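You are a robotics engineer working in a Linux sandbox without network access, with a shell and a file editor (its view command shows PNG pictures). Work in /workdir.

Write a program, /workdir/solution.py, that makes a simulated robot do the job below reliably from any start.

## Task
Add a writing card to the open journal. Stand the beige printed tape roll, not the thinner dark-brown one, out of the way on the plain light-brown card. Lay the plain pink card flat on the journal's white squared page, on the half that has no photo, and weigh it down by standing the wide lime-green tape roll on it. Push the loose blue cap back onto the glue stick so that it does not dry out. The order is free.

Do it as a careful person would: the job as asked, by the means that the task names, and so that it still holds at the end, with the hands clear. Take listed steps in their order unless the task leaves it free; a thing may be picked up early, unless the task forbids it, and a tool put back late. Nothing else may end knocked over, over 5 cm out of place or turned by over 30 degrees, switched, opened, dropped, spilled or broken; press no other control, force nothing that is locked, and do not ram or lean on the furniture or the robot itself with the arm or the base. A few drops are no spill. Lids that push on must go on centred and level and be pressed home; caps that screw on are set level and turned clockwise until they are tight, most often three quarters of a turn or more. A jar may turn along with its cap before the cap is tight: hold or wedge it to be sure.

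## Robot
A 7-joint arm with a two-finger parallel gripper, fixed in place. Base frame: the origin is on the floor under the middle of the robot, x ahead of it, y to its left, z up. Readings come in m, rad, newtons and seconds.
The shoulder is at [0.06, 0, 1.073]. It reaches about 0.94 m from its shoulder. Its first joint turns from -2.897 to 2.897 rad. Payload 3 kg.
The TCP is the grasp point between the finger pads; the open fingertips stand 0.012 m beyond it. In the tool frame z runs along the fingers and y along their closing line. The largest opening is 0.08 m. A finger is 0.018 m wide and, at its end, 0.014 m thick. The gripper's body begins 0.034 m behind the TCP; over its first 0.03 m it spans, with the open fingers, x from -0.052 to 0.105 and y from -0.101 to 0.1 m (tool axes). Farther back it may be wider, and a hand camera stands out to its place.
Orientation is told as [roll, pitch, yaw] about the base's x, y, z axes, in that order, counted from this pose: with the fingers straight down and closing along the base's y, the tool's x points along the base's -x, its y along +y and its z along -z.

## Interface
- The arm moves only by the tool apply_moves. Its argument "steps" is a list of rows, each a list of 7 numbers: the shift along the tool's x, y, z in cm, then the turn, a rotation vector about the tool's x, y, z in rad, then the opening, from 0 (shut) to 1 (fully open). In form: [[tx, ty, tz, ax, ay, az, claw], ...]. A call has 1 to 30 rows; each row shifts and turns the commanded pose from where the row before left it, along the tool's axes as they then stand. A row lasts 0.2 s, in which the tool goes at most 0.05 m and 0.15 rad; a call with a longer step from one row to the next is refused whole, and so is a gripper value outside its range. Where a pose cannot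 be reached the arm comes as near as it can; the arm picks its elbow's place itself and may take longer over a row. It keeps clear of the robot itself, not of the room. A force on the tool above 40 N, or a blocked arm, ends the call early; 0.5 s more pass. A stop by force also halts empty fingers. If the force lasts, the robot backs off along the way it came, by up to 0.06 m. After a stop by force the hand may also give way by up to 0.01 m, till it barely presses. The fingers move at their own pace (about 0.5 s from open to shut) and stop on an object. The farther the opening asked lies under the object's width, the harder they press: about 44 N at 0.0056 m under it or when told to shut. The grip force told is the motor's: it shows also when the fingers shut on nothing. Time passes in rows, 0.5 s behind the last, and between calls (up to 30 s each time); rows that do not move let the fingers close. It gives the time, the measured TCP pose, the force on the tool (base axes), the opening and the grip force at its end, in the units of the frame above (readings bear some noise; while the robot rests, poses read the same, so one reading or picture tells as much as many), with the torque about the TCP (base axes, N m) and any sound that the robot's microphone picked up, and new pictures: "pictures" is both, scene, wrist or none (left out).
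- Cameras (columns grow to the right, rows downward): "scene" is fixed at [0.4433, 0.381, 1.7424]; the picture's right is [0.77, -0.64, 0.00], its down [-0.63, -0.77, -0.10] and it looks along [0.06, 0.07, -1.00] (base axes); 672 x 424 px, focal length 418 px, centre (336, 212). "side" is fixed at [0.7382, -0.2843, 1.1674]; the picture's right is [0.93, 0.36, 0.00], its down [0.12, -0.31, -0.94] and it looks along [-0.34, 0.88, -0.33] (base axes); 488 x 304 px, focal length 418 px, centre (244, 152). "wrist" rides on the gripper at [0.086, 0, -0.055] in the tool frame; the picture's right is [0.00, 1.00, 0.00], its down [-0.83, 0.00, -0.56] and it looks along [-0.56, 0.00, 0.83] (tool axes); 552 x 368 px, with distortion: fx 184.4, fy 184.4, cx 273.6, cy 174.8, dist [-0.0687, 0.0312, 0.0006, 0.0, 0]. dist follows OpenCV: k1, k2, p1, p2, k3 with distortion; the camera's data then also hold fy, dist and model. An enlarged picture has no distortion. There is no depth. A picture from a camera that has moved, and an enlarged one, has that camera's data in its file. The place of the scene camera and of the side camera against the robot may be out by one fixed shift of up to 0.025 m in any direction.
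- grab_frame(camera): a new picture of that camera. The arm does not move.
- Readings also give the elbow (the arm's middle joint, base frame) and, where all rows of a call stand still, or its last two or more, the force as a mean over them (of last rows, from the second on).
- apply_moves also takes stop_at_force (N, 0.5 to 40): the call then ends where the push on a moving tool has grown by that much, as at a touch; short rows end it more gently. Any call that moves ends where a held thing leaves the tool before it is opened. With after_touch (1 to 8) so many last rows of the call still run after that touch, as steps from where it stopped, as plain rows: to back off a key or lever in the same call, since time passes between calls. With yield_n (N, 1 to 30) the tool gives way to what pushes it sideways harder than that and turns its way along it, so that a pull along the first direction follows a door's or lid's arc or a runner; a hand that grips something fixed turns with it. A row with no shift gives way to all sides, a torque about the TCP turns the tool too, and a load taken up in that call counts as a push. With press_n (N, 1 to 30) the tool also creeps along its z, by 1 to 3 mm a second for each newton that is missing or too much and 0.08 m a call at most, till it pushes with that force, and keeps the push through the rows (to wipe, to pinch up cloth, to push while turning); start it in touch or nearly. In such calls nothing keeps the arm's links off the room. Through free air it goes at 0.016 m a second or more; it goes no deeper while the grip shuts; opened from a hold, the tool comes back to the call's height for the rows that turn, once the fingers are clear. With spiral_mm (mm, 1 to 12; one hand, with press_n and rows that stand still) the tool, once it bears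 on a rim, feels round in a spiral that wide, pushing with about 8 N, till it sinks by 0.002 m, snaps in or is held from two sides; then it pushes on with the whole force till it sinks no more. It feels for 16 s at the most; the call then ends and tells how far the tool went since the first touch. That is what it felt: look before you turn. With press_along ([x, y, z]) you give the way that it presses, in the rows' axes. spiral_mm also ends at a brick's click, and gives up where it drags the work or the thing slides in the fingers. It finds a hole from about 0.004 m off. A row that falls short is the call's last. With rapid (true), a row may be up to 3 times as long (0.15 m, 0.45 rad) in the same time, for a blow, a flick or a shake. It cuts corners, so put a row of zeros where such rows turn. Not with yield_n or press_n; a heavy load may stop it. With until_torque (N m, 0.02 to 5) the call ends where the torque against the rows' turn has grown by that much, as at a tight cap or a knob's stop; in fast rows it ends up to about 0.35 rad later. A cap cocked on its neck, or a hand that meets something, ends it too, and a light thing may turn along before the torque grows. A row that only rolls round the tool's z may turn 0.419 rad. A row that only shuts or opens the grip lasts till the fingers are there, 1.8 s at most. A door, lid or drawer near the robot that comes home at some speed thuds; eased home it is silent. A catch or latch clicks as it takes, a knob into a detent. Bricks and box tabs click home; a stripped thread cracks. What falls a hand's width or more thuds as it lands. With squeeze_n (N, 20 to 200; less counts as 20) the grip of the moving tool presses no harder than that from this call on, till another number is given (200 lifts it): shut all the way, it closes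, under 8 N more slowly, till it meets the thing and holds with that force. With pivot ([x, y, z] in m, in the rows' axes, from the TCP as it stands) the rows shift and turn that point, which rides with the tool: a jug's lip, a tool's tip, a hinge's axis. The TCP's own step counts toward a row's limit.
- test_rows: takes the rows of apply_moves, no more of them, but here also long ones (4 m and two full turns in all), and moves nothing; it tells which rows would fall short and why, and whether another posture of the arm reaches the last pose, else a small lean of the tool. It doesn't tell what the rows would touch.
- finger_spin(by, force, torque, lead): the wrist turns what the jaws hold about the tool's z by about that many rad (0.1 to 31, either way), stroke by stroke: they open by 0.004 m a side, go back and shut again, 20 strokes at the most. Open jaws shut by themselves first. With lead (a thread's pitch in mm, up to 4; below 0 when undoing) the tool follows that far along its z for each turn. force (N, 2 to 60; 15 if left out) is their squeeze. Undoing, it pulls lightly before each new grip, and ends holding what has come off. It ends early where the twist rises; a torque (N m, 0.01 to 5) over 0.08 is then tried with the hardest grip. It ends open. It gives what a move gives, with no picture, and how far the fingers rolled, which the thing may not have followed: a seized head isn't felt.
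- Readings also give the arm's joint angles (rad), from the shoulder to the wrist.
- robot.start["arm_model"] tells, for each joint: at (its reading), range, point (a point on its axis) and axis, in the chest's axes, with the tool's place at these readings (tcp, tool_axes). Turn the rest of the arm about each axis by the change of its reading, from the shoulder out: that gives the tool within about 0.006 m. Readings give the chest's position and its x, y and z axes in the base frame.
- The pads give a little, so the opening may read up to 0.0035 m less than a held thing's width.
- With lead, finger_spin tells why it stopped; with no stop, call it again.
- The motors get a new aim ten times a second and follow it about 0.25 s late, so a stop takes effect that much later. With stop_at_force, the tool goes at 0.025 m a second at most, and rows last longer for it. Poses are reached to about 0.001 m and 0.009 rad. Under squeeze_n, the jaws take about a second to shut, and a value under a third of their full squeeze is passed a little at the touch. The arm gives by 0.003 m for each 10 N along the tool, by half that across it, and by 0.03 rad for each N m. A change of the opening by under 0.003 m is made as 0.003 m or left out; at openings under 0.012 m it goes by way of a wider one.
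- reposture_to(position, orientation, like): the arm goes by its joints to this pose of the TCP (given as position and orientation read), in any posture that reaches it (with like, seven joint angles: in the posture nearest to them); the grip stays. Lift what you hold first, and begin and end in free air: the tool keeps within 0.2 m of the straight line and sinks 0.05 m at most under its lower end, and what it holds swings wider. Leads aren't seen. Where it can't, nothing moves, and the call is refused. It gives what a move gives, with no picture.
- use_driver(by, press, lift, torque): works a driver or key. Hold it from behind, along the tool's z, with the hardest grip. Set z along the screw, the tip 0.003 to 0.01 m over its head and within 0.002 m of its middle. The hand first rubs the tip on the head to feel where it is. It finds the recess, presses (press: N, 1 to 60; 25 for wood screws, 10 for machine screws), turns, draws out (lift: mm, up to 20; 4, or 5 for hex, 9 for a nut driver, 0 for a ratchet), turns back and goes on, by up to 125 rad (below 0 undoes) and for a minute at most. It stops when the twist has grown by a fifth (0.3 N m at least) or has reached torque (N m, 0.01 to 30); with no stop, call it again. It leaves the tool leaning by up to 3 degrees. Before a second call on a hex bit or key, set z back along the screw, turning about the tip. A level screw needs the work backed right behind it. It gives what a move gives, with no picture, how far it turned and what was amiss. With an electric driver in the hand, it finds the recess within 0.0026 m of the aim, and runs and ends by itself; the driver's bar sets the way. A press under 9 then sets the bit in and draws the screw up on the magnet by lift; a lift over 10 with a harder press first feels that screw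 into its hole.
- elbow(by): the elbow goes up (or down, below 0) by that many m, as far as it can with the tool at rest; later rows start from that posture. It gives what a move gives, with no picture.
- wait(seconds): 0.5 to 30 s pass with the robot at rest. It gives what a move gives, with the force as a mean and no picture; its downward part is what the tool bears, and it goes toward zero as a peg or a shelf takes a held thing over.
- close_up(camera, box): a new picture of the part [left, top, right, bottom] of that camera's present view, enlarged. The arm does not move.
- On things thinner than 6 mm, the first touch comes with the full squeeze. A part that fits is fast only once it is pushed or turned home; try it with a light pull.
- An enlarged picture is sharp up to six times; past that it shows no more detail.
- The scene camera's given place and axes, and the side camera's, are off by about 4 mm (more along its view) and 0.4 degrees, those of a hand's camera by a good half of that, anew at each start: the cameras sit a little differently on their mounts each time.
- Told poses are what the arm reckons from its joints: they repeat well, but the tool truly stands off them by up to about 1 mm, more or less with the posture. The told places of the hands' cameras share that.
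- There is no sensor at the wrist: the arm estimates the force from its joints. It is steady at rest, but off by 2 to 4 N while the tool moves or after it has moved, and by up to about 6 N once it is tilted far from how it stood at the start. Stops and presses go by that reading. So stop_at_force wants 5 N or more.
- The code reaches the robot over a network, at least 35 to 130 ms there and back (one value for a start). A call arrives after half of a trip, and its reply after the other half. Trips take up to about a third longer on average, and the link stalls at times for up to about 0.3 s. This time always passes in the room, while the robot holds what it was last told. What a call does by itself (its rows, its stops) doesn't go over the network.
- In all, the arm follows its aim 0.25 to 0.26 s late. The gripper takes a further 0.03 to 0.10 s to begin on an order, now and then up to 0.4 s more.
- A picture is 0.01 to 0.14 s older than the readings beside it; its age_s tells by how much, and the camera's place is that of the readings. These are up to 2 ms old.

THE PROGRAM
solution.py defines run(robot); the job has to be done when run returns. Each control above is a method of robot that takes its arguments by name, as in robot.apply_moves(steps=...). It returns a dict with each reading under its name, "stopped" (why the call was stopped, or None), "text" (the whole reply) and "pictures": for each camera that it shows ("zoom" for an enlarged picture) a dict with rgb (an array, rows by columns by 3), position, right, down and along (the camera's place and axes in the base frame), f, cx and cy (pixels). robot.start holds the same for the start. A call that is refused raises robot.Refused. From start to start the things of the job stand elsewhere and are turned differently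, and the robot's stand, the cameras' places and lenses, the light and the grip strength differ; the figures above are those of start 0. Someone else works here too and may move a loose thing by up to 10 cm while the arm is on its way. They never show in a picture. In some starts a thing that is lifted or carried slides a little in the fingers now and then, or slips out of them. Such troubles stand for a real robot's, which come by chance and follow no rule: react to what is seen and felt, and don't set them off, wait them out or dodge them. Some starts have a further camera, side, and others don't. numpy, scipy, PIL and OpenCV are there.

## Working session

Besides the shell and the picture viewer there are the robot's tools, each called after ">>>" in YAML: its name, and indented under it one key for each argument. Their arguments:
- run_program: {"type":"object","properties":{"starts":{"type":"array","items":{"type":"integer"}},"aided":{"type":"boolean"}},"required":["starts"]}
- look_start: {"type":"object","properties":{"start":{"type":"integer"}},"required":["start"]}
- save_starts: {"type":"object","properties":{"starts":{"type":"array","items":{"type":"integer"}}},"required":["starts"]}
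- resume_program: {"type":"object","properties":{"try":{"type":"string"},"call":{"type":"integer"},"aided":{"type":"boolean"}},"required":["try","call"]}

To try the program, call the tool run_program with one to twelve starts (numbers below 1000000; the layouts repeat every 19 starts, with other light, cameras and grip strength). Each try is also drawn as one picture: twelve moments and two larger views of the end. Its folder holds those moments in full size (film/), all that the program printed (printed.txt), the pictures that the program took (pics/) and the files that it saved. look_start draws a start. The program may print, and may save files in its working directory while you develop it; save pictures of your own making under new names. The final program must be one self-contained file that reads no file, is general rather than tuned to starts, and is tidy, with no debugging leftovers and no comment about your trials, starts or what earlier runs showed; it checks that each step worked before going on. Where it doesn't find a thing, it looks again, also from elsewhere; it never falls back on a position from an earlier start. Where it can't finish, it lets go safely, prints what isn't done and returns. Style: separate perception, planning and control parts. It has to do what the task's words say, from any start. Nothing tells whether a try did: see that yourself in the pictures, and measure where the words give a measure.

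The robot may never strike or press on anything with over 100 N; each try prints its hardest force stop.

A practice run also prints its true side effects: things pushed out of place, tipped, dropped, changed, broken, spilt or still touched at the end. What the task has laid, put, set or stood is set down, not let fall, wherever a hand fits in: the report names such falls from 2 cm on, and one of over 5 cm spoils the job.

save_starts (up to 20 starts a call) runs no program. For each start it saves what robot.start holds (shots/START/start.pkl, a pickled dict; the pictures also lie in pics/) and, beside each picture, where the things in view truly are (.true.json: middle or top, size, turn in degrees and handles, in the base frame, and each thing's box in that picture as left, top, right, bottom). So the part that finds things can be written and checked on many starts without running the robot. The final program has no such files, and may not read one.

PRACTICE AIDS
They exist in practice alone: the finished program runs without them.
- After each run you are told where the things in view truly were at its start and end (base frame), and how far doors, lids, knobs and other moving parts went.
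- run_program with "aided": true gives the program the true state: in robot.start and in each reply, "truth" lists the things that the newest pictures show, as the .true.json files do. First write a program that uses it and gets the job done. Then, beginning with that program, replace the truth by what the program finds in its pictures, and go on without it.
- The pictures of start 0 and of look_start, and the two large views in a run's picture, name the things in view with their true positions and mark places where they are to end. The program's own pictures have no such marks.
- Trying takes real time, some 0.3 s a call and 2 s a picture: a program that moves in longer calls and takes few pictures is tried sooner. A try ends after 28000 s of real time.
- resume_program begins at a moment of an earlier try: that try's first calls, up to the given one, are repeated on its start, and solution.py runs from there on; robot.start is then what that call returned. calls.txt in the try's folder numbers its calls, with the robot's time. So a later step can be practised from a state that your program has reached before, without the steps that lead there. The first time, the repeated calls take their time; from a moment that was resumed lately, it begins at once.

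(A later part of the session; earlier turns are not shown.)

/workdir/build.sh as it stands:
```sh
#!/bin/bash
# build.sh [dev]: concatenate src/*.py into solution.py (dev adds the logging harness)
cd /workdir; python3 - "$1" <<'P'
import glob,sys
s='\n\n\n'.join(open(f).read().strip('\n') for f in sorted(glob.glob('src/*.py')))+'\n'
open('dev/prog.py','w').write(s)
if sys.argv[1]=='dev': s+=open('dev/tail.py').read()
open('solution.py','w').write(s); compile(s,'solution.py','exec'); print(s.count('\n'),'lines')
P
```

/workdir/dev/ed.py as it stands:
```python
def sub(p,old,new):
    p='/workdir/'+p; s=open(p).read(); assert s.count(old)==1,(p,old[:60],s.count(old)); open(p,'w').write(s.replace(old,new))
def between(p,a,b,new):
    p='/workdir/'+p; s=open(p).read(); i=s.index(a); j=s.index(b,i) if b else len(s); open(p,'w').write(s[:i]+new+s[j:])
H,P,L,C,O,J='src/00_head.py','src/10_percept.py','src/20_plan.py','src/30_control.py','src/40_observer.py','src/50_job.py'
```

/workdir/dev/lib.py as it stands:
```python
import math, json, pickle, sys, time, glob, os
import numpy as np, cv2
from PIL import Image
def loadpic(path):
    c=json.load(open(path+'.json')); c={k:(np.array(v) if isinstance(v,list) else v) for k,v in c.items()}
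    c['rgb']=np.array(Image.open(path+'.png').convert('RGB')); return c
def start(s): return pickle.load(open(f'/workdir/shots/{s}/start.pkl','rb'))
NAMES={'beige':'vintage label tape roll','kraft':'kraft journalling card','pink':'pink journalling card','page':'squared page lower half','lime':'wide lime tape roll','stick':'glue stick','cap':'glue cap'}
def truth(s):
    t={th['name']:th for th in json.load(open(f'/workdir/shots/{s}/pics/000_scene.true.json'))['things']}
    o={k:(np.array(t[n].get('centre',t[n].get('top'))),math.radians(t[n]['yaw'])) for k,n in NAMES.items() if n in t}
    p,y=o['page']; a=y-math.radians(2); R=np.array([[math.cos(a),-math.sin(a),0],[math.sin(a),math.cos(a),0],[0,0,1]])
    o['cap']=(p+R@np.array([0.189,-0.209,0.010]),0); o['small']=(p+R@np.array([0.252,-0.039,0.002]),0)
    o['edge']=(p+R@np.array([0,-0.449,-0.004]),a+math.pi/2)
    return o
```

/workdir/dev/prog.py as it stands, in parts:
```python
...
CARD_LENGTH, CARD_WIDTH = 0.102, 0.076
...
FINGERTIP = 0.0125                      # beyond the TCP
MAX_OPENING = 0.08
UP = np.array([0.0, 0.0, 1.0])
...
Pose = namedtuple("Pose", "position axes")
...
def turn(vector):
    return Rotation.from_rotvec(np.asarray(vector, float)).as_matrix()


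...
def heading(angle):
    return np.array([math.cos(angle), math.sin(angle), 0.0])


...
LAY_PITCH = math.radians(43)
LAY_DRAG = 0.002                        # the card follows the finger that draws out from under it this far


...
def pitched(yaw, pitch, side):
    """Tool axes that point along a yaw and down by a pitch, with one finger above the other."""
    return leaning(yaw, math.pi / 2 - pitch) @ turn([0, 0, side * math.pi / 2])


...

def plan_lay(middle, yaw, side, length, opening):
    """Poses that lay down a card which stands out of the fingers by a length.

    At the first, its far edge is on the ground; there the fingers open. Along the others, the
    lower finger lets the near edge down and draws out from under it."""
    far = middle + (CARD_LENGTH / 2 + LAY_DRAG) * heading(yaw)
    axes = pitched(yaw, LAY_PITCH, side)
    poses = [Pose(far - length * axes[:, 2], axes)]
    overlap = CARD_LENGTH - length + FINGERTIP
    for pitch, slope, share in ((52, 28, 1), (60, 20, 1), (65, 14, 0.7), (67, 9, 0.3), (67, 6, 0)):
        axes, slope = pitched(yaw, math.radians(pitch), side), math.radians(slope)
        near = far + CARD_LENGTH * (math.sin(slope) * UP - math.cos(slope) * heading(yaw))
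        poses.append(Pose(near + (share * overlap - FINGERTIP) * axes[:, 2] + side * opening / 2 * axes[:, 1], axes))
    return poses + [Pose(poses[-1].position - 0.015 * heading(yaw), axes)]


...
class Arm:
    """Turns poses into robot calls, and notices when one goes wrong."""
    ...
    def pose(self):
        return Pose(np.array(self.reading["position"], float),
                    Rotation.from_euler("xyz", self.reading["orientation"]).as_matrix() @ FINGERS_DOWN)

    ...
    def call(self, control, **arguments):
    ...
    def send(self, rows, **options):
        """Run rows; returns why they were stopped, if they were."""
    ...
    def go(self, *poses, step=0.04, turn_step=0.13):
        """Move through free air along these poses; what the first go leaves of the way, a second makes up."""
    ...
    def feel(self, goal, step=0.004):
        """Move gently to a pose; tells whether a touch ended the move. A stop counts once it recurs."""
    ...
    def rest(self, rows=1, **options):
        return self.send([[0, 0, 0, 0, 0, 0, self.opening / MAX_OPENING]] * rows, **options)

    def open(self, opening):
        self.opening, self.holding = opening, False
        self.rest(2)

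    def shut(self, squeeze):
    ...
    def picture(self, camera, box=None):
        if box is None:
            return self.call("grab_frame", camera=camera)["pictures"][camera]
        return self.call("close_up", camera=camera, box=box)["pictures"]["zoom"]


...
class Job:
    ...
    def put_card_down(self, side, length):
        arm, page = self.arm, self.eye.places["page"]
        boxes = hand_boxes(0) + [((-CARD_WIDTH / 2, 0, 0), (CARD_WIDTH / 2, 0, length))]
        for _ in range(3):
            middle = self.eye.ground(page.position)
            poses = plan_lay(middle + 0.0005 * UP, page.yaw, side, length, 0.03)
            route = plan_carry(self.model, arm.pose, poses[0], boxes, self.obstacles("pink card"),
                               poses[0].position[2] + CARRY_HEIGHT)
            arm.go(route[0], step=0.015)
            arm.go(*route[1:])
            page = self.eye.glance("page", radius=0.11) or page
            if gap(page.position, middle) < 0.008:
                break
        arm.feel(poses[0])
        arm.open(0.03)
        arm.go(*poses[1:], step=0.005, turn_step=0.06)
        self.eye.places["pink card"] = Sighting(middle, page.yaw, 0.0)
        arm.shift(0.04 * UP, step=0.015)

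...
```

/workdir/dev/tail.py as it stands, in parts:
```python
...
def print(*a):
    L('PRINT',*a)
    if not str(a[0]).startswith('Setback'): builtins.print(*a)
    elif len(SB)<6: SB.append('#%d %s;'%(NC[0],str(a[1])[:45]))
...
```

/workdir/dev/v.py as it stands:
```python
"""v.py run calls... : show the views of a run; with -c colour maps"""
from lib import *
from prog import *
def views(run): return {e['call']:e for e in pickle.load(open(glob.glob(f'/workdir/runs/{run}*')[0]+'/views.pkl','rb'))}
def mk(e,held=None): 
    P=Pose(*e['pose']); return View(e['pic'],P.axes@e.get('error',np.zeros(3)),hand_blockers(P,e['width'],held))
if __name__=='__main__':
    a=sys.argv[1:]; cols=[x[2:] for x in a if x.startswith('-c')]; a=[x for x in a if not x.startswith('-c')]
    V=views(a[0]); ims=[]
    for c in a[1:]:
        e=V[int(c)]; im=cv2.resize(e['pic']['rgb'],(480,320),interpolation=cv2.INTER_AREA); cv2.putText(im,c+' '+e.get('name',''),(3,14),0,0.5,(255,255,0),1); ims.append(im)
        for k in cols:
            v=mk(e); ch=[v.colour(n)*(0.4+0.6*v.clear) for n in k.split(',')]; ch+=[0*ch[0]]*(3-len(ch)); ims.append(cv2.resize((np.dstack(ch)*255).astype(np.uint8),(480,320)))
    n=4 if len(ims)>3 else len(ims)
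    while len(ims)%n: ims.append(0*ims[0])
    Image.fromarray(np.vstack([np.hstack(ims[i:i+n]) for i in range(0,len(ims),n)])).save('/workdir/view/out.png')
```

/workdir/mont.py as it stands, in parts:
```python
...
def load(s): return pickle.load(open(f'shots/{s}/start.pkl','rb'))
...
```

```bash
cd /workdir && grep -n "" runs/022_start108/log.txt | sed -n '/pinch_card/,+45p' | cut -c1-220; for s in 100 103 107; do echo == $s; sed -n '/^put_card_down/,+22p' runs/022_start$s/log.txt | cut -c1-200; done; ls runs/022_start108 runs/022_start108/film
```

```text
133:pinch_card
134:  #99 apply 12  t 136.1 [0.1764, -0.3596, 0.9701] F [0.0, -0.9, 0.6] w 0.0399 
135:  #100 repos 0  t 139.0 [0.1765, -0.359, 0.9708] F [0.1, -2.6, 2.2] w 0.0399 
136:  #101 apply 4  t 140.4 [0.1762, -0.3592, 0.8198] F [-0.7, -2.5, 2.1] w 0.0399 
137:  #102 SEE pink card [ 0.2671 -0.3581  0.75  ] 180.7 score 0.00 err [-0.9 -0.1]
138:  #103 apply 4  t 142.1 [0.1765, -0.359, 0.7509] F [-0.6, -2.0, 2.4] w 0.0399 
139:  #104 apply 13 {'stop_at_force': 6} t 145.3 [0.2267, -0.3583, 0.7503] F [-1.3, -2.7, 1.9] w 0.0399 
140:  #105 apply 3 {'squeeze_n': 40} t 146.8 [0.2269, -0.3581, 0.7508] F [-1.0, -2.7, 1.5] w 0.0003 
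141:   TRUE pink jour [0.268, -0.358, 0.77] 92.0 0
142:  #106 apply 3  t 148.0 [0.227, -0.3583, 0.7702] F [-1.1, -1.4, 1.6] w 0.0003 
143:   TRUE pink jour [0.286, -0.357, 0.818] 91.0 43
144:  #107 apply 7  t 150.1 [0.2568, -0.3568, 0.8453] F [-0.5, -1.2, 1.7] w 0.0003 
145:  #108 SEE pink card None r 0.02 0.03
146:put_card_down
147:   TRUE pink jour [0.287, -0.357, 0.899] 91.0 43
148:  #109 apply 6  t 152.2 [0.2568, -0.3568, 0.9264] F [0.3, -1.9, 0.5] w 0.0003 
149:   TRUE pink jour [0.715, -0.371, 0.897] 93.0 43
150:  #110 apply 15  t 155.9 [0.6854, -0.3719, 0.924] F [-0.9, -1.2, 1.4] w 0.0003 
151:  #111 SEE page [ 0.6982 -0.3718  0.75  ] 2.1 score 0.68 err [-0.8 -0.8]
152:   TRUE pink jour [0.713, -0.371, 0.79] 93.0 43
153:  #112 apply 28 {'stop_at_force': 6} t 162.4 [0.6837, -0.3722, 0.8168] F [-1.0, -0.8, 1.7] w 0.0003 
154:   TRUE pink jour [0.708, -0.37, 0.784] 92.0 35
155:  #113 apply 2  t 163.6 [0.6837, -0.3722, 0.8167] F [-0.8, -1.1, 1.1] w 0.0303 
156:   TRUE pink jour [0.699, -0.37, 0.754] 91.0 0
157:  #114 apply 17  t 167.7 [0.6429, -0.3736, 0.7832] F [-1.6, -1.0, 0.9] w 0.0303 
158:  #115 apply 3  t 168.9 [0.643, -0.373, 0.8227] F [-0.5, -0.5, -0.1] w 0.0303 
159:slide_card page
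160:locate pink card
161:  #116 apply 2  t 170.2 [0.6435, -0.3727, 0.894] F [-1.1, -1.5, -0.7] w 0.0303 
162:  #117 apply 12  t 173.2 [0.6968, -0.373, 0.8991] F [0.0, -1.3, -0.6] w 0.0303 
163:  #118 SEE pink card None r 0.035 0.06
164:  #119 SEE pink card None r 0.13 0.14
165:  #121 apply 15  t 177.6 [0.911, 0.0392, 0.9016] F [-0.3, -2.4, -0.8] w 0.0303 
166:  #122 SEE pink card None r 0.035 0.08
167:  #123 SEE pink card None r 0.13 0.17
168:  #124 apply 16  t 182.8 [0.7142, -0.4504, 0.8997] F [-0.5, -0.4, 0.0] w 0.0303 
169:  #125 SEE pink card None r 0.035 0.13
170:  #126 SEE pink card None r 0.13 0.12
171:  #128 apply 2  t 185.4 [0.7559, -0.4376, 0.9007] F [-0.1, -0.9, 0.6] w 0.0303 
172:  #129 SEE pink card None r 0.035 0.04
173:  #130 SEE pink card None r 0.13 0.09
174:  #131 apply 11  t 188.7 [0.457, -0.2319, 0.9704] F [-0.1, -2.5, 0.5] w 0.0303 
175:  #134 apply 8  t 192.5 [0.259, -0.4159, 0.9709] F [0.0, -0.2, -0.7] w 0.0303 
176:  #137 apply 16  t 197.6 [0.5203, 0.0317, 0.9692] F [-0.9, -0.9, -0.2] w 0.0303 
177:  #140 apply 8  t 200.4 [0.4189, 0.2866, 0.9699] F [0.0, -0.1, 1.1] w 0.0303 
178:  #142 apply 9  t 203.2 [0.4527, 0.5406, 0.9009] F [0.7, -0.2, 0.9] w 0.0303 
== 100
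put_card_down
  #99 apply 1  t 132.6 [0.4209, 0.2601, 0.8483] F [0.5, -0.2, 1.0] w 0.0003 
   TRUE pink jour [0.421, 0.715, 0.82] 2.0 43
  #100 apply 14  t 136.0 [0.4208, 0.6852, 0.8487] F [0.8, 0.6, 2.2] w 0.0003 
  #101 SEE page [0.4208 0.7014 0.7505] 92.1 score 0.67 err [-0.2  2.4]
   TRUE pink jour [0.42, 0.716, 0.789] 2.0 43
  #102 apply 8 {'stop_at_force': 6} t 138.2 [0.421, 0.6861, 0.8179] F [0.3, 0.4, 3.2] w 0.0003 
   TRUE pink jour [0.421, 0.712, 0.783] 2.0 34
  #103 apply 2  t 139.4 [0.4209, 0.6861, 0.8179] F [0.3, 0.6, 2.3] w 0.0304 
   TRUE pink jour [0.421, 0.708, 0.755] 2.0 0
  #104 apply 16  t 143.1 [0.4228, 0.6466, 0.7833] F [0.1, 1.5, 0.7] w 0.0304 
  #105 apply 3  t 144.3 [0.4225, 0.6466, 0.8236] F [-1.4, 0.8, -0.1] w 0.0304 
slide_card page
locate pink card
  #106 apply 2  t 145.2 [0.422, 0.646, 0.8934] F [0.7, 0.8, 1.3] w 0.0304 
  #107 apply 11  t 148.0 [0.4106, 0.6809, 0.901] F [0.3, 0.2, 1.2] w 0.0304 
  #108 SEE pink card [0.4209 0.7103 0.7545] 92.5 score 1.00 err [-0.1  2.3]
  slide 1 [0.4209 0.7103 0.7545 1.615 ] [0.4209 0.701  0.7545 1.6047] [0.   0.17 0.04 6.  ] 0.0
  #109 apply 5  t 149.7 [0.4212, 0.7136, 0.8748] F [-0.1, 0.2, 1.5] w 0.0403 
  #110 apply 2  t 150.8 [0.421, 0.714, 0.8015] F [0.0, -1.0, 1.3] w 0.0403 
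  #111 SEE pink card [0.4208 0.7097 0.7545] 92.5 score 1.00 err [-0.2  1.7]
  #112 apply 8 {'stop_at_force': 6} t 153.1 [0.4209, 0.7141, 0.7734] F [1.0, 0.9, 1.6] w 0.0403 
  #113 apply 13 {'stop_at_force': 6} t 156.0 [0.421, 0.7141, 0.7689] F [1.2, 0.4, 1.8] w 0.0403 stopped in row 12: the force on the tool changed by as much as was asked; the commanded pose now lie
== 103
put_card_down
  #136 apply 1  t 179.6 [0.2087, -0.502, 0.8446] F [-2.1, 2.9, -3.0] w 0.0003 
   TRUE pink jour [0.664, -0.468, 0.82] 92.0 43
  #137 apply 15  t 183.2 [0.635, -0.4674, 0.845] F [-2.3, 2.4, -3.8] w 0.0003 
  #138 SEE page [ 0.6489 -0.4693  0.7494] 1.9 score 0.71 err [-0.1  1.7]
   TRUE pink jour [0.665, -0.469, 0.79] 93.0 43
  #139 apply 8 {'stop_at_force': 6} t 185.6 [0.6359, -0.4686, 0.8145] F [-1.9, 1.7, -3.5] w 0.0003 
   TRUE pink jour [0.661, -0.469, 0.783] 93.0 34
  #140 apply 2  t 186.8 [0.6359, -0.4686, 0.8146] F [-1.6, 1.7, -2.3] w 0.0304 
   TRUE pink jour [0.656, -0.468, 0.755] 91.0 0
  #141 apply 15  t 190.4 [0.5935, -0.4699, 0.7821] F [-1.3, 1.5, -2.3] w 0.0304 
  #142 apply 3  t 191.6 [0.5933, -0.4701, 0.8222] F [-2.5, 0.7, -2.0] w 0.0304 
slide_card page
locate pink card
  #143 apply 2  t 192.5 [0.593, -0.4694, 0.8931] F [-1.1, 0.4, -3.3] w 0.0304 
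  #144 apply 11  t 195.3 [0.6481, -0.4691, 0.8994] F [-1.4, -0.8, -1.7] w 0.0304 
  #145 SEE pink card [ 0.6552 -0.4675  0.7534] 0.9 score 0.99 err [-0.8  0.5]
  slide 1 [ 0.6552 -0.4675  0.7534  0.0161] [ 0.6478 -0.4685  0.7534  0.0283] [ 1.57 -0.17  0.06 12.  ] 0.0
  #146 apply 20  t 200.0 [0.6588, -0.4668, 0.8765] F [-0.2, -0.7, -1.9] w 0.0605 
  #147 apply 2  t 201.2 [0.6594, -0.4667, 0.8018] F [-0.2, -1.0, -1.4] w 0.0605 
  #148 SEE pink card [ 0.6556 -0.467   0.7534] 1.3 score 0.99 err [-0.4  1. ]
  #149 apply 8 {'stop_at_force': 6} t 203.5 [0.6589, -0.467, 0.7709] F [0.7, -1.0, -1.9] w 0.0605 
  #150 apply 12 {'stop_at_force': 6} t 205.3 [0.6587, -0.4666, 0.7673] F [-0.6, -0.8, -0.7] w 0.0605 stopped in row 6: the force on the tool changed by as much as was asked; the commanded pose now lie
== 107
put_card_down
   TRUE pink jour [0.42, 0.284, 0.879] 179.0 43
  #109 apply 4  t 149.1 [0.4206, 0.259, 0.903] F [-1.1, 1.1, -1.9] w 0.0005 
   TRUE pink jour [0.42, 0.715, 0.88] -178.0 43
  #110 apply 15  t 152.6 [0.4203, 0.6906, 0.9036] F [-0.1, 0.8, -1.7] w 0.0005 
  #111 SEE page [0.4205 0.7003 0.7504] 92.0 score 0.67 err [-0.5  1.3]
   TRUE pink jour [0.42, 0.715, 0.79] -178.0 43
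  #112 apply 23 {'stop_at_force': 6} t 158.2 [0.421, 0.6902, 0.8131] F [-0.5, 0.2, -0.3] w 0.0005 stopped in row 23: the force on the tool changed by as much as was asked; the commanded pose now lie
  #113 apply 1 {'stop_at_force': 6} t 159.0 [0.4205, 0.69, 0.8134] F [-0.2, -0.8, -1.4] w 0.0005 
   TRUE pink jour [0.42, 0.71, 0.783] -178.0 34
  #114 apply 2  t 160.1 [0.4205, 0.6901, 0.8134] F [-0.3, -0.6, -1.7] w 0.0305 
   TRUE pink jour [0.42, 0.697, 0.755] -178.0 0
  #115 apply 16  t 163.9 [0.4215, 0.6456, 0.7831] F [0.0, 0.8, -1.1] w 0.0305 
  #116 apply 3  t 165.0 [0.4216, 0.6459, 0.8229] F [0.2, 0.0, -1.3] w 0.0305 
slide_card page
locate pink card
  #117 apply 2  t 166.1 [0.4223, 0.645, 0.8935] F [-0.5, 1.0, -1.2] w 0.0305 
  #118 apply 11  t 168.8 [0.4099, 0.6804, 0.901] F [0.0, 0.6, 0.3] w 0.0305 
  #119 SEE pink card [0.4195 0.698  0.7544] 91.7 score 1.00 err [-0.5  1. ]
locate pink card
  #120 apply 1  t 169.7 [0.409, 0.6785, 0.9012] F [-0.6, -0.2, -1.6] w 0.0305 
  #121 apply 1  t 170.4 [0.4091, 0.6774, 0.9003] F [-0.1, 0.7, -0.9] w 0.0305 
  #122 SEE pink card [0.4195 0.6979 0.7544] 91.8 score 1.00 err [-0.5  0.9]
runs/022_start108:
calls.txt
film
film.png
log.txt
pics
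printed.txt
solution.py
views.pkl

runs/022_start108/film:
00_0s.png
01_391s.png
02_620s.png
03_713s.png
04_794s.png
05_875s.png
06_939s.png
07_984s.png
08_1014s.png
09_1045s.png
10_1084s.png
11_1109s.png
```

```bash
cd /workdir && python3 -c "
import json
t=json.load(open('shots/13/pics/000_scene.true.json'))
for th in (t if isinstance(t,list) else t.get('things',t)): print(th)
" 2>&1 | cut -c1-330 | head -40; ls shots/13 shots/13/pics
```

```text
{'name': 'vintage label tape roll', 'centre': [0.689, -0.349, 0.767], 'size': [0.046, 0.046, 0.025], 'yaw': 79.0, 'tilt': 0, 'foot_top_z': [0.754, 0.779], 'box': [345, 333, 371, 359]}
{'name': 'kraft journalling card', 'centre': [0.44, -0.197, 0.75], 'size': [0.076, 0.102, 0.0], 'yaw': 116.0, 'tilt': 0, 'foot_top_z': [0.75, 0.75], 'box': [357, 183, 414, 236]}
{'name': 'pink journalling card', 'centre': [0.314, -0.337, 0.75], 'size': [0.076, 0.102, 0.0], 'yaw': 58.0, 'tilt': 0, 'foot_top_z': [0.75, 0.75], 'box': [283, 154, 328, 201]}
{'name': 'squared page lower half', 'top': [0.699, -0.371, 0.754], 'size': [0.09, 0.094], 'yaw': -88.0}
{'name': 'wide lime tape roll', 'centre': [0.731, -0.109, 0.766], 'size': [0.055, 0.055, 0.032], 'yaw': 67.0, 'tilt': 0, 'foot_top_z': [0.75, 0.783], 'box': [467, 311, 501, 342]}
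{'name': 'glue stick', 'centre': [0.404, -0.423, 0.79], 'size': [0.026, 0.026, 0.081], 'yaw': 107.0, 'tilt': 0, 'foot_top_z': [0.75, 0.831], 'box': [269, 207, 286, 231]}
{'name': 'glue cap', 'centre': [0.49, -0.56, 0.764], 'size': [0.026, 0.027, 0.028], 'yaw': -90.0, 'tilt': 0, 'foot_top_z': [0.75, 0.778], 'box': [216, 274, 232, 290]}
{'name': 'bead page marker', 'centre': [0.642, -0.421, 0.755], 'moves': 'turns', 'axis': [-0.51, -0.86, 0.0], 'pivot': [0.649, -0.425, 0.755], 'now': 0.4, 'shut_open': [-100.0, 100.0], 'box': [311, 328, 317, 340]}
{'name': 'bead page marker', 'centre': [0.643, -0.438, 0.755], 'moves': 'turns', 'axis': [0.66, -0.75, 0.0], 'pivot': [0.649, -0.431, 0.755], 'now': 0.4, 'shut_open': [-100.0, 100.0], 'box': [302, 334, 310, 343]}
{'name': 'pen cap', 'centre': [0.549, -0.06, 0.756], 'size': [0.011, 0.011, 0.039], 'yaw': -88.0, 'tilt': 90, 'foot_top_z': [0.75, 0.761], 'box': [457, 229, 476, 240]}
shots/13:
pics
start.pkl

shots/13/pics:
000_scene.json
000_scene.png
000_scene.true.json
000_side.json
000_side.png
000_side.true.json
000_wrist.json
000_wrist.png
000_wrist.true.json
```

```bash
cd /workdir && ls dev && cat dev/x3.py 2>/dev/null | head -50; python3 - <<'E'
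import pickle,json
t=json.load(open('shots/13/pics/000_side.true.json'))
print([x['name'] for x in (t if isinstance(t,list) else t['things'])])
E
```

```text
base0.py
common.py
e1.py
e2.py
e3.py
e4.py
e5.py
e6.py
e7.py
ed.py
kin0.py
lib.py
m.py
o.py
p_cam.py
prog.py
r.py
t1.py
t10.py
t11.py
t12.py
t2.py
t20.py
t21.py
t22.py
t3.py
t4.py
t5.py
t6.py
t7.py
t8.py
t9.py
tail.py
v.py
x1.py
x2.py
x3.py

import re,time
def run(robot):
    arm=Arm(robot); m=arm.model; PK='pink journalling card'; t0=time.time()
    def tr():
        r=arm.call('grab_frame',camera='wrist'); t=[x for x in r['truth'] if x['name']==PK][0]; return np.array(t['centre']),math.radians(t['yaw'])+math.pi/2
    def go(*p): return arm.send(arm.rows(p,0.04,0.13))
    t=[x for x in robot.start['truth'] if x['name']==PK][0]; c=np.array(t['centre']); arm.opening=0.06
    arm.travel(Pose(c+0.06*UP,leaning(m.azimuth(c))),0.86); rng=np.random.default_rng(1); res={}; fol={}
    log=open('log.txt','w'); c0=None
    MODES={'slow':(0,[.0005]*6,.003),'H':(0,[.001]*3,.003),'Hcreep':(0,[.001]*3,.0015),'Htilt':(.15,[.001]*3,.003),'H4':(0,[.001]*4,.003)}
    c,y=tr(); n=0
    for k in range(10):
        for mode,(tilt,dz,step) in MODES.items():
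            for _ in range(4):
                yaw=wrap(y+math.pi/2-m.azimuth(c),math.pi)+m.azimuth(c)
                if gap(c,arm.pose.position)<0.02: break
                go(Pose(c+0.03*UP,leaning(yaw))); c,y=tr()
            if c0 is None: c0=c; yaw0=yaw
            P=Pose(c+(FINGERTIP+0.01*tilt)*UP,leaning(yaw,tilt)); go(raised(P,0.003))
            for j in range(5):
                p=arm.pose; s0=arm.send(arm.rows([raised(p,-0.008)],0.001,0.05),stop_at_force=6); p=arm.pose
                d=heading(rng.uniform(0,6.3)) if gap(p.position,c0)<0.015 else heading(bearing(c0-p.position)+rng.uniform(-.5,.5))
                w=0.035*(1 if wrap(bearing(-p.axes[:,0])-yaw0,math.pi)<0 else -1)
                poses=[]; q=p
                for i in range(11):
                    ramping=i<len(dz)
                    q=Pose(q.position+d*(step if ramping else .003)-(dz[i] if ramping else 0)*UP, q.axes if ramping else turn(w*UP)@q.axes); poses.append(q)
                poses+= [q,raised(q,sum(dz)+0.002)]
                st=arm.send(arm.rows(poses,0.01,0.1)); res.setdefault(mode,[]).append(int(re.search(r'at (\d+) N',st).group(1)) if st else 0)
                if st or j==0:
                    c1,y1=tr()
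                    if j==0 and not st: fol.setdefault(mode,[]).append((float((c1-c-(q.position-p.position))@d*1000),math.degrees(wrap(y1-y,math.pi)/w-(11-len(dz)))*abs(w)))
                    if st: log.write(f"{mode} {st[:70]}\n"); log.flush()
                    go(Pose(at_height(c1,P.position[2]+0.002),leaning(wrap(y1+math.pi/2-m.azimuth(c),math.pi)+m.azimuth(c),tilt)))
            c,y=tr(); go(raised(arm.pose,0.01))
    for k,v in res.items(): print(k,len(v),[x for x in v if x],np.mean(fol[k],0).round(1),np.std(fol[k],0).round(1))
    print(time.time()-t0)
['vintage label tape roll', 'kraft journalling card', 'pink journalling card', 'squared page lower half', 'wide lime tape roll', 'glue stick', 'glue cap', 'bead page marker', 'bead page marker', 'pen cap']
```

```bash
cd /workdir && ./build.sh && cat > dev/y1.py <<'E'

def run(robot):
    arm=Arm(robot); PK='pink journalling card'; arm.opening=0.03
    def tr(r):
        t=[x for x in r['truth'] if x['name']==PK]; return t and (t[0]['centre'],t[0]['tilt'],t[0]['foot_top_z'])
    side=1 if arm.pose.axes[2,1]>0 else -1
    middle=np.array([0.6982,-0.3718,0.7545]); yaw=math.radians(2.1)
    length=(middle[0]+0.053-0.6837)/math.cos(LAY_PITCH)/math.cos(yaw)
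    print(side,length,arm.pose.position)
    poses=plan_lay(middle,yaw,side,length,0.03)
    rows=arm.rows(poses[1:],0.005,0.06)
    for i,r in enumerate(rows):
        rep=arm.call('apply_moves',steps=[r])
        print(i,rep['position'],round(math.degrees(math.asin(-arm.pose.axes[2,2]))),tr(rep))
    cv2.imwrite('end.png',arm.picture('wrist')['rgb'][...,::-1])
E
cat dev/prog.py dev/y1.py > solution.py
```

```text
1524 lines
```

>>> resume_program:
  try: "022_start108"
  call: 113
  aided: true

```text
start 108: the program ran to its end; ended at 177 s after 16 calls; force stops 0; side effects: none; picture: runs/023_start108/film.png
truly, at the start (base frame, m): vintage label tape roll middle [0.689, -0.349, 0.767], turned 79.0 degrees; kraft journalling card middle [0.44, -0.197, 0.75], turned 116.0 degrees; pink journalling card middle [0.314, -0.337, 0.75], turned 58.0 degrees; squared page lower half top [0.699, -0.371, 0.754], turned -88.0 degrees; wide lime tape roll middle [0.731, -0.109, 0.766], turned 67.0 degrees; glue stick middle [0.404, -0.423, 0.79], turned 107.0 degrees; pen cap middle [0.549, -0.06, 0.756], turned -88.0 degrees; black journal pen middle [0.547, -0.006, 0.755], turned -88.0 degrees; meadow sticker photo middle [0.616, 0.023, 0.751], turned -90.0 degrees; beach sticker photo middle [0.616, 0.107, 0.751], turned -90.0 degrees; floral washi strip middle [0.692, 0.02, 0.751], turned -89.0 degrees; sticker liner board middle [0.68, 0.065, 0.751], turned -90.0 degrees; star washi strip middle [0.728, 0.02, 0.751], turned -91.0 degrees
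truly, at the end (base frame, m): vintage label tape roll middle [0.44, -0.197, 0.763], turned 80.0 degrees; kraft journalling card middle [0.44, -0.198, 0.75], turned 116.0 degrees; pink journalling card middle [0.7, -0.369, 0.755], turned 90.0 degrees; squared page lower half top [0.699, -0.371, 0.754], turned -88.0 degrees; wide lime tape roll middle [0.731, -0.109, 0.766], turned 67.0 degrees; glue stick middle [0.404, -0.423, 0.79], turned 107.0 degrees; bead page marker middle [0.642, -0.421, 0.755], turned to 0.4 degrees (shut -100.0, open 100.0); bead page marker middle [0.643, -0.438, 0.755], turned to 0.4 degrees (shut -100.0, open 100.0); squared page middle [0.755, -0.371, 0.754], turned to 180.0 degrees (shut 0.0, open 180.0); journal front cover middle [0.755, -0.37, 0.752], turned to 180.0 degrees (shut 0.0, open 180.0); checked page middle [0.758, -0.468, 0.757], turned to -0.1 degrees (shut 0.0, open 180.0); tea-stained page middle [0.758, -0.47, 0.756], turned to -0.0 degrees (shut 0.0, open 180.0); blue page middle [0.758, -0.472, 0.755], turned to -0.0 degrees (shut 0.0, open 180.0); journal middle [0.759, -0.474, 0.752], turned -88.0 degrees; bedroom photo middle [0.801, -0.367, 0.755], turned -90.0 degrees; lake photo middle [0.8, -0.469, 0.757], turned -91.0 degrees
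truly, parts that move: bead page marker turns from -100 (shut) to 100 (open) degrees: 0.4 at the start, 0.4 to 0.4 on the way, 0.4 at the end; bead page marker turns from -100 (shut) to 100 (open) degrees: 0.4 at the start, 0.4 to 0.4 on the way, 0.4 at the end; squared page turns from 0 (shut) to 180 (open) degrees: 180 at the start, 180 to 180 on the way, 180 at the end; journal front cover turns from 0 (shut) to 180 (open) degrees: 180 at the start, 180 to 180 on the way, 180 at the end; checked page turns from 0 (shut) to 180 (open) degrees: -0 at the start, -0.1 to -0 on the way, -0.1 at the end; tea-stained page turns from 0 (shut) to 180 (open) degrees: -0 at the start, -0 to -0 on the way, -0 at the end; blue page turns from 0 (shut) to 180 (open) degrees: -0 at the start, -0 to -0 on the way, -0 at the end; wallet flap turns from 179 (shut) to 0 (open) degrees: -0 at the start, -0 to -0 on the way, -0 at the end
1 0.09235663091205823 [ 0.6835 -0.3719  0.8167]
0 [0.6829, -0.3725, 0.8124] 46 ([0.707, -0.37, 0.782], 32, [0.754, 0.809])
1 [0.6806, -0.3725, 0.8084] 49 ([0.706, -0.37, 0.78], 30, [0.754, 0.806])
2 [0.6801, -0.3728, 0.8042] 52 ([0.705, -0.37, 0.778], 28, [0.754, 0.803])
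3 [0.6784, -0.3725, 0.8006] 54 ([0.705, -0.369, 0.777], 26, [0.754, 0.799])
4 [0.6766, -0.373, 0.7955] 56 ([0.703, -0.37, 0.774], 23, [0.754, 0.794])
5 [0.6754, -0.373, 0.7922] 58 ([0.703, -0.37, 0.773], 21, [0.754, 0.791])
6 [0.6738, -0.3735, 0.7892] 60 ([0.702, -0.37, 0.771], 19, [0.754, 0.788])
7 [0.6711, -0.3733, 0.7857] 62 ([0.702, -0.369, 0.77], 17, [0.754, 0.785])
8 [0.6677, -0.3736, 0.7833] 65 ([0.701, -0.369, 0.769], 16, [0.754, 0.783])
9 [0.6657, -0.3736, 0.782] 66 ([0.701, -0.369, 0.767], 14, [0.754, 0.779])
10 [0.6631, -0.3736, 0.7824] 67 ([0.701, -0.369, 0.765], 11, [0.754, 0.775])
11 [0.6593, -0.3731, 0.7822] 67 ([0.7, -0.369, 0.762], 8, [0.754, 0.769])
12 [0.6544, -0.3735, 0.7832] 67 ([0.7, -0.369, 0.755], 0, [0.754, 0.755])
13 [0.6494, -0.3733, 0.7825] 67 ([0.7, -0.369, 0.755], 0, [0.754, 0.755])
14 [0.645, -0.3735, 0.7829] 67 ([0.7, -0.369, 0.755], 0, [0.754, 0.755])
```

```bash
cd /workdir && python3 - <<'E'
import json,math,numpy as np
for s in range(19):
    T={}
    for c in ('scene','side','wrist'):
        try: t=json.load(open(f'shots/{s}/pics/000_{c}.true.json'))
        except FileNotFoundError: continue
        for x in (t if isinstance(t,list) else t['things']): T[x['name']]=x
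    p=T['squared page lower half']; y=math.radians(p['yaw']+90); R=np.array([[math.cos(y),-math.sin(y)],[math.sin(y),math.cos(y)]])
    f=lambda n:np.round((np.array(T[n]['centre'][:2])-p['top'][:2])@R*1000).astype(int).tolist()
    print(s,p['top'][:2],round(math.degrees(y)),*[(n[:5],f(n)) for n in ('kraft journalling card','pink journalling card','glue stick','glue cap','wide lime tape roll','vintage label tape roll') if n in T])
E
cd dev && python3 v.py 022_start100 108 && echo ok
```

```text
0 [0.471, 0.699] 92 ('kraft', [-209, 132]) ('pink ', [-379, 71]) ('glue ', [-366, -275]) ('wide ', [41, 261]) ('vinta', [-14, 23])
1 [0.471, 0.699] 92 ('kraft', [-185, 151]) ('pink ', [-362, 121]) ('glue ', [-322, -275]) ('wide ', [41, 261]) ('vinta', [15, 19])
2 [0.649, -0.471] 2 ('kraft', [-330, 184]) ('pink ', [-385, 12]) ('glue ', [-451, -293]) ('wide ', [41, 261]) ('vinta', [0, 13])
3 [0.651, 0.48] 47 ('kraft', [-301, 197]) ('pink ', [-323, 35]) ('glue ', [-339, -484]) ('wide ', [40, 260]) ('vinta', [5, 32])
4 [0.471, 0.699] 92 ('kraft', [-230, 157]) ('pink ', [-292, 41]) ('glue ', [-417, -241]) ('glue ', [-215, -182]) ('wide ', [41, 261]) ('vinta', [0, -14])
5 [0.421, 0.699] 92 ('kraft', [-204, 187]) ('pink ', [-308, 49]) ('glue ', [-428, -196]) ('wide ', [41, 261]) ('vinta', [9, 9])
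6 [0.649, -0.421] 2 ('kraft', [-212, 186]) ('pink ', [-325, 125]) ('glue ', [-360, -203]) ('wide ', [41, 261]) ('vinta', [23, 21])
7 [0.649, -0.471] 2 ('kraft', [-282, 144]) ('pink ', [-309, -63]) ('glue ', [-411, -128]) ('wide ', [41, 261]) ('vinta', [19, 15])
8 [0.649, -0.471] 2 ('kraft', [-212, 184]) ('pink ', [-302, -10]) ('glue ', [-401, -136]) ('wide ', [41, 261]) ('vinta', [-4, -8])
9 [0.58, 0.55] 47 ('kraft', [-308, 194]) ('pink ', [-344, 25]) ('glue ', [-409, -460]) ('glue ', [-215, -181]) ('wide ', [41, 261]) ('vinta', [14, -12])
10 [0.471, 0.699] 92 ('kraft', [-234, 193]) ('pink ', [-352, 68]) ('glue ', [-380, -95]) ('wide ', [41, 261]) ('vinta', [-21, -8])
11 [0.421, 0.699] 92 ('kraft', [-245, 187]) ('pink ', [-317, 78]) ('glue ', [-423, -289]) ('glue ', [-215, -182]) ('wide ', [41, 261]) ('vinta', [-21, -18])
12 [0.421, 0.699] 92 ('kraft', [-246, 172]) ('pink ', [-279, 79]) ('glue ', [-346, -97]) ('wide ', [41, 261]) ('vinta', [0, 21])
13 [0.699, -0.371] 2 ('kraft', [-253, 183]) ('pink ', [-384, 47]) ('glue ', [-297, -42]) ('glue ', [-215, -182]) ('wide ', [41, 261]) ('vinta', [-9, 22])
14 [0.649, -0.371] 2 ('kraft', [-194, 149]) ('pink ', [-339, 99]) ('glue ', [-411, -176]) ('glue ', [-215, -182]) ('wide ', [41, 261]) ('vinta', [2, 24])
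15 [0.371, 0.699] 92 ('kraft', [-301, 166]) ('pink ', [-378, 46]) ('glue ', [-298, -127]) ('wide ', [41, 261]) ('vinta', [8, 24])
16 [0.421, 0.699] 92 ('kraft', [-321, 185]) ('pink ', [-364, 74]) ('glue ', [-371, -274]) ('glue ', [-215, -182]) ('wide ', [41, 261]) ('vinta', [3, -6])
17 [0.649, -0.471] 2 ('kraft', [-293, 178]) ('pink ', [-386, 24]) ('glue ', [-405, -279]) ('wide ', [41, 261]) ('vinta', [-9, -7])
18 [0.421, 0.699] 92 ('kraft', [-197, 146]) ('pink ', [-249, 23]) ('glue ', [-364, -325]) ('wide ', [41, 261]) ('vinta', [-3, 23])
ok
```

View /workdir/view/out.png

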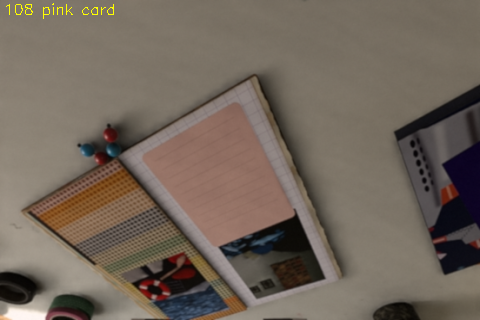

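```bash
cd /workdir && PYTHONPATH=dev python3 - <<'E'
from ed import *
between(L,'def plan_lay(',None,'''def plan_lay(middle, yaw, side, length):
    """Poses that lay down a card which stands out of the fingers by a length.

    At the first, its far edge is on the ground; there the fingers open wide. Along the others, the
    lower finger lets the near edge down and draws out from under it."""
    forward = heading(yaw)
    axes = pitched(yaw, LAY_PITCH, side)
    poses = [Pose(middle + CARD_LENGTH / 2 * forward + 0.0005 * UP - length * axes[:, 2], axes)]
    for degrees, ahead, height in LET_DOWN:
        axes = pitched(yaw, math.radians(degrees), side)
        tip = middle + (ahead - CARD_LENGTH / 2) * forward + height * UP
        poses.append(Pose(tip - FINGERTIP * axes[:, 2] + side * MAX_OPENING / 2 * axes[:, 1], axes))
    return poses
''')
sub(L,'''LAY_DRAG = 0.002                        # the card follows the finger that draws out from under it this far
''','''LAY_SHORT = 0.003                       # keeps the card's far edge off the photo
LET_DOWN = ((50, 0.013, 0.014), (56, 0.008, 0.008), (61, 0.004, 0.005),     # the lower fingertip's pitch in degrees,
            (64, 0.0, 0.004), (64, -0.012, 0.004))                          # reach under the card, and height
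''')
sub(J,"plan_lay(middle + 0.0005 * UP, page.yaw, side, length, 0.03)","plan_lay(middle - LAY_SHORT * heading(page.yaw), page.yaw, side, length)")
sub(J,'''        arm.open(0.03)
        arm.go(*poses[1:], step=0.005, turn_step=0.06)''','''        arm.open(MAX_OPENING, 6)
        arm.go(*poses[1:], step=0.003, turn_step=0.04)''')
sub(C,'''    def open(self, opening):
        self.opening, self.holding = opening, False
        self.rest(2)
''','''    def open(self, opening, rows=2):
        shares = np.linspace(min(self.width, opening), opening, rows + 1)[1:] / MAX_OPENING
        self.opening, self.holding = opening, False
        self.send([[0, 0, 0, 0, 0, 0, float(share)] for share in shares])
''')
E
./build.sh && cat > dev/y2.py <<'E'

def run(robot):
    arm=Arm(robot); PK='pink journalling card'; arm.opening=0.0
    T={x['name']:x for x in robot.start['truth']}
    def tr(r):
        t=[x for x in r['truth'] if x['name']==PK]; return t and (t[0]['centre'],t[0]['tilt'],t[0]['foot_top_z'])
    side=1 if arm.pose.axes[2,1]>0 else -1
    pg=T['squared page lower half']; middle=np.array(pg['top']); yaw=math.radians(pg['yaw']+90)
    length=(np.array(T[PK]['centre'])-arm.pose.position)@arm.pose.axes[:,2]+0.051
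    print(side,round(length,4))
    poses=plan_lay(middle-LAY_SHORT*heading(yaw),yaw,side,length)
    arm.feel(poses[0]); print(tr(arm.reading))
    arm.open(0.08,6); print(tr(arm.reading),arm.width)
    rows=arm.rows(poses[1:],0.003,0.04)
    for i in range(0,len(rows),STEP):
        rep=arm.call('apply_moves',steps=rows[i:i+STEP]); p=arm.pose
        tip=p.position+FINGERTIP*p.axes[:,2]-side*0.04*p.axes[:,1]
        print(i,(((tip-middle)@turn(yaw*UP))*1000).round(1)[::2],round(math.degrees(math.asin(-p.axes[2,2]))),tr(rep),rep['contact_force'][2],rep['stopped'])
E
(cat dev/prog.py; echo STEP=2; cat dev/y2.py) > solution.py
```

```text
1526 lines
```

>>> resume_program:
  try: "022_start108"
  call: 111
  aided: true

```text
start 108: the program ran to its end; ended at 174 s after 11 calls; force stops 0; side effects: none; picture: runs/024_start108/film.png
truly, at the start (base frame, m): vintage label tape roll middle [0.689, -0.349, 0.767], turned 79.0 degrees; kraft journalling card middle [0.44, -0.197, 0.75], turned 116.0 degrees; pink journalling card middle [0.314, -0.337, 0.75], turned 58.0 degrees; squared page lower half top [0.699, -0.371, 0.754], turned -88.0 degrees; wide lime tape roll middle [0.731, -0.109, 0.766], turned 67.0 degrees; glue stick middle [0.404, -0.423, 0.79], turned 107.0 degrees; pen cap middle [0.549, -0.06, 0.756], turned -88.0 degrees; black journal pen middle [0.547, -0.006, 0.755], turned -88.0 degrees; meadow sticker photo middle [0.616, 0.023, 0.751], turned -90.0 degrees; beach sticker photo middle [0.616, 0.107, 0.751], turned -90.0 degrees; floral washi strip middle [0.692, 0.02, 0.751], turned -89.0 degrees; sticker liner board middle [0.68, 0.065, 0.751], turned -90.0 degrees; star washi strip middle [0.728, 0.02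, 0.751], turned -91.0 degrees
truly, at the end (base frame, m): vintage label tape roll middle [0.44, -0.197, 0.763], turned 80.0 degrees; kraft journalling card middle [0.44, -0.198, 0.75], turned 116.0 degrees; pink journalling card middle [0.7, -0.369, 0.755], turned 90.0 degrees; squared page lower half top [0.699, -0.371, 0.754], turned -88.0 degrees; wide lime tape roll middle [0.731, -0.109, 0.766], turned 67.0 degrees; glue stick middle [0.404, -0.423, 0.79], turned 107.0 degrees; bead page marker middle [0.642, -0.421, 0.755], turned to 0.4 degrees (shut -100.0, open 100.0); bead page marker middle [0.643, -0.437, 0.755], turned to 0.4 degrees (shut -100.0, open 100.0); squared page middle [0.755, -0.371, 0.754], turned to 180.0 degrees (shut 0.0, open 180.0); journal front cover middle [0.755, -0.37, 0.752], turned to 180.0 degrees (shut 0.0, open 180.0); checked page middle [0.758, -0.468, 0.757], turned to -0.0 degrees (shut 0.0, open 180.0); tea-stained page middle [0.759, -0.47, 0.756], turned to -0.0 degrees (shut 0.0, open 180.0); bedroom photo middle [0.801, -0.367, 0.755], turned -90.0 degrees; blue page middle [0.759, -0.472, 0.755], turned to -0.0 degrees (shut 0.0, open 180.0); journal middle [0.759, -0.474, 0.752], turned -88.0 degrees; lake photo middle [0.8, -0.469, 0.757], turned -91.0 degrees
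truly, parts that move: bead page marker turns from -100 (shut) to 100 (open) degrees: 0.4 at the start, 0.4 to 0.4 on the way, 0.4 at the end; bead page marker turns from -100 (shut) to 100 (open) degrees: 0.4 at the start, 0.4 to 0.4 on the way, 0.4 at the end; squared page turns from 0 (shut) to 180 (open) degrees: 180 at the start, 180 to 180 on the way, 180 at the end; journal front cover turns from 0 (shut) to 180 (open) degrees: 180 at the start, 180 to 180 on the way, 180 at the end; checked page turns from 0 (shut) to 180 (open) degrees: -0 at the start, -0 to -0 on the way, -0 at the end; tea-stained page turns from 0 (shut) to 180 (open) degrees: -0 at the start, -0 to -0 on the way, -0 at the end; blue page turns from 0 (shut) to 180 (open) degrees: -0 at the start, -0 to -0 on the way, -0 at the end; wallet flap turns from 179 (shut) to 0 (open) degrees: -0 at the start, -0 to -0 on the way, -0 at the end
1 0.0916
([0.71, -0.37, 0.79], 43, [0.755, 0.825])
([0.701, -0.37, 0.772], 20, [0.754, 0.789]) 0.0801
0 [-38.4  20.1] 46 ([0.701, -0.37, 0.769], 17, [0.754, 0.784]) 0.8 None
2 [-39.9  15.8] 48 ([0.701, -0.37, 0.767], 14, [0.754, 0.78]) 0.8 None
4 [-42.6  10.9] 52 ([0.701, -0.369, 0.764], 11, [0.754, 0.774]) 1.4 None
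6 [-45.8   8.1] 56 ([0.7, -0.369, 0.762], 8, [0.754, 0.769]) 0.0 None
8 [-48.7   5.2] 59 ([0.7, -0.369, 0.758], 4, [0.754, 0.763]) 1.0 None
10 [-51.9   3.5] 62 ([0.7, -0.369, 0.755], 0, [0.754, 0.755]) -0.6 None
12 [-57.7   3.1] 64 ([0.7, -0.369, 0.755], 0, [0.754, 0.755]) 0.1 None
14 [-62.5   2.8] 64 ([0.7, -0.369, 0.755], 0, [0.754, 0.755]) 0.5 None
16 [-65.5   3. ] 64 ([0.7, -0.369, 0.755], 0, [0.754, 0.755]) 0.3 None
```

```bash
cd /workdir && cat > dev/y3.py <<'E'

def run(robot):
    arm=Arm(robot); PK='pink journalling card'; arm.opening=0.0
    T={x['name']:x for x in robot.start['truth']}
    def tr(r):
        t=[x for x in r['truth'] if x['name']==PK]; return t and (t[0]['centre'],t[0]['tilt'],t[0]['foot_top_z'])
    side=1 if arm.pose.axes[2,1]>0 else -1
    pg=T['squared page lower half']; middle=np.array(pg['top']); yaw=math.radians(pg['yaw']+90)
    length=(np.array(T[PK]['centre'])-arm.pose.position)@arm.pose.axes[:,2]+0.051
    poses=plan_lay(middle-0.012*heading(yaw),yaw,side,length)
    arm.feel(poses[0]); print(tr(arm.reading))
    arm.open(0.08,6); print(tr(arm.reading),arm.width)
    arm.go(Pose(arm.pose.position-0.03*arm.pose.axes[:,2],arm.pose.axes),step=0.015); arm.rest(2); print(tr(arm.reading))
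E
(cat dev/prog.py; cat dev/y3.py) > solution.py
```

```text
(no output)
```

>>> resume_program:
  try: "022_start108"
  call: 111
  aided: true

```text
start 108: the program ran to its end; ended at 166 s after 4 calls; force stops 0; side effects: none; picture: runs/025_start108/film.png
truly, at the start (base frame, m): vintage label tape roll middle [0.689, -0.349, 0.767], turned 79.0 degrees; kraft journalling card middle [0.44, -0.197, 0.75], turned 116.0 degrees; pink journalling card middle [0.314, -0.337, 0.75], turned 58.0 degrees; squared page lower half top [0.699, -0.371, 0.754], turned -88.0 degrees; wide lime tape roll middle [0.731, -0.109, 0.766], turned 67.0 degrees; glue stick middle [0.404, -0.423, 0.79], turned 107.0 degrees; pen cap middle [0.549, -0.06, 0.756], turned -88.0 degrees; black journal pen middle [0.547, -0.006, 0.755], turned -88.0 degrees; meadow sticker photo middle [0.616, 0.023, 0.751], turned -90.0 degrees; beach sticker photo middle [0.616, 0.107, 0.751], turned -90.0 degrees; floral washi strip middle [0.692, 0.02, 0.751], turned -89.0 degrees; sticker liner board middle [0.68, 0.065, 0.751], turned -90.0 degrees; star washi strip middle [0.728, 0.02, 0.751], turned -91.0 degrees
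truly, at the end (base frame, m): vintage label tape roll middle [0.44, -0.197, 0.763], turned 80.0 degrees; kraft journalling card middle [0.44, -0.198, 0.75], turned 116.0 degrees; pink journalling card middle [0.689, -0.371, 0.755], turned 93.0 degrees; squared page lower half top [0.699, -0.371, 0.754], turned -88.0 degrees; wide lime tape roll middle [0.731, -0.109, 0.766], turned 67.0 degrees; glue stick middle [0.404, -0.423, 0.79], turned 107.0 degrees; bead page marker middle [0.642, -0.421, 0.755], turned to 0.4 degrees (shut -100.0, open 100.0); bead page marker middle [0.643, -0.438, 0.755], turned to 0.4 degrees (shut -100.0, open 100.0); squared page middle [0.755, -0.371, 0.754], turned to 180.0 degrees (shut 0.0, open 180.0); journal front cover middle [0.755, -0.37, 0.752], turned to 180.0 degrees (shut 0.0, open 180.0); checked page middle [0.758, -0.468, 0.757], turned to -0.0 degrees (shut 0.0, open 180.0); tea-stained page middle [0.758, -0.47, 0.756], turned to -0.0 degrees (shut 0.0, open 180.0); blue page middle [0.758, -0.472, 0.755], turned to -0.0 degrees (shut 0.0, open 180.0); journal middle [0.758, -0.474, 0.752], turned -88.0 degrees; bedroom photo middle [0.801, -0.367, 0.755], turned -90.0 degrees; lake photo middle [0.8, -0.469, 0.757], turned -91.0 degrees
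truly, parts that move: bead page marker turns from -100 (shut) to 100 (open) degrees: 0.4 at the start, 0.4 to 0.4 on the way, 0.4 at the end; squared page turns from 0 (shut) to 180 (open) degrees: 180 at the start, 180 to 180 on the way, 180 at the end; journal front cover turns from 0 (shut) to 180 (open) degrees: 180 at the start, 180 to 180 on the way, 180 at the end; bead page marker turns from -100 (shut) to 100 (open) degrees: 0.4 at the start, 0.4 to 0.4 on the way, 0.4 at the end; checked page turns from 0 (shut) to 180 (open) degrees: -0 at the start, -0 to -0 on the way, -0 at the end; tea-stained page turns from 0 (shut) to 180 (open) degrees: -0 at the start, -0 to -0 on the way, -0 at the end; blue page turns from 0 (shut) to 180 (open) degrees: -0 at the start, -0 to -0 on the way, -0 at the end
([0.7, -0.371, 0.792], 43, [0.756, 0.827])
([0.691, -0.371, 0.773], 21, [0.754, 0.791]) 0.0801
([0.689, -0.371, 0.755], 0, [0.754, 0.755])
```

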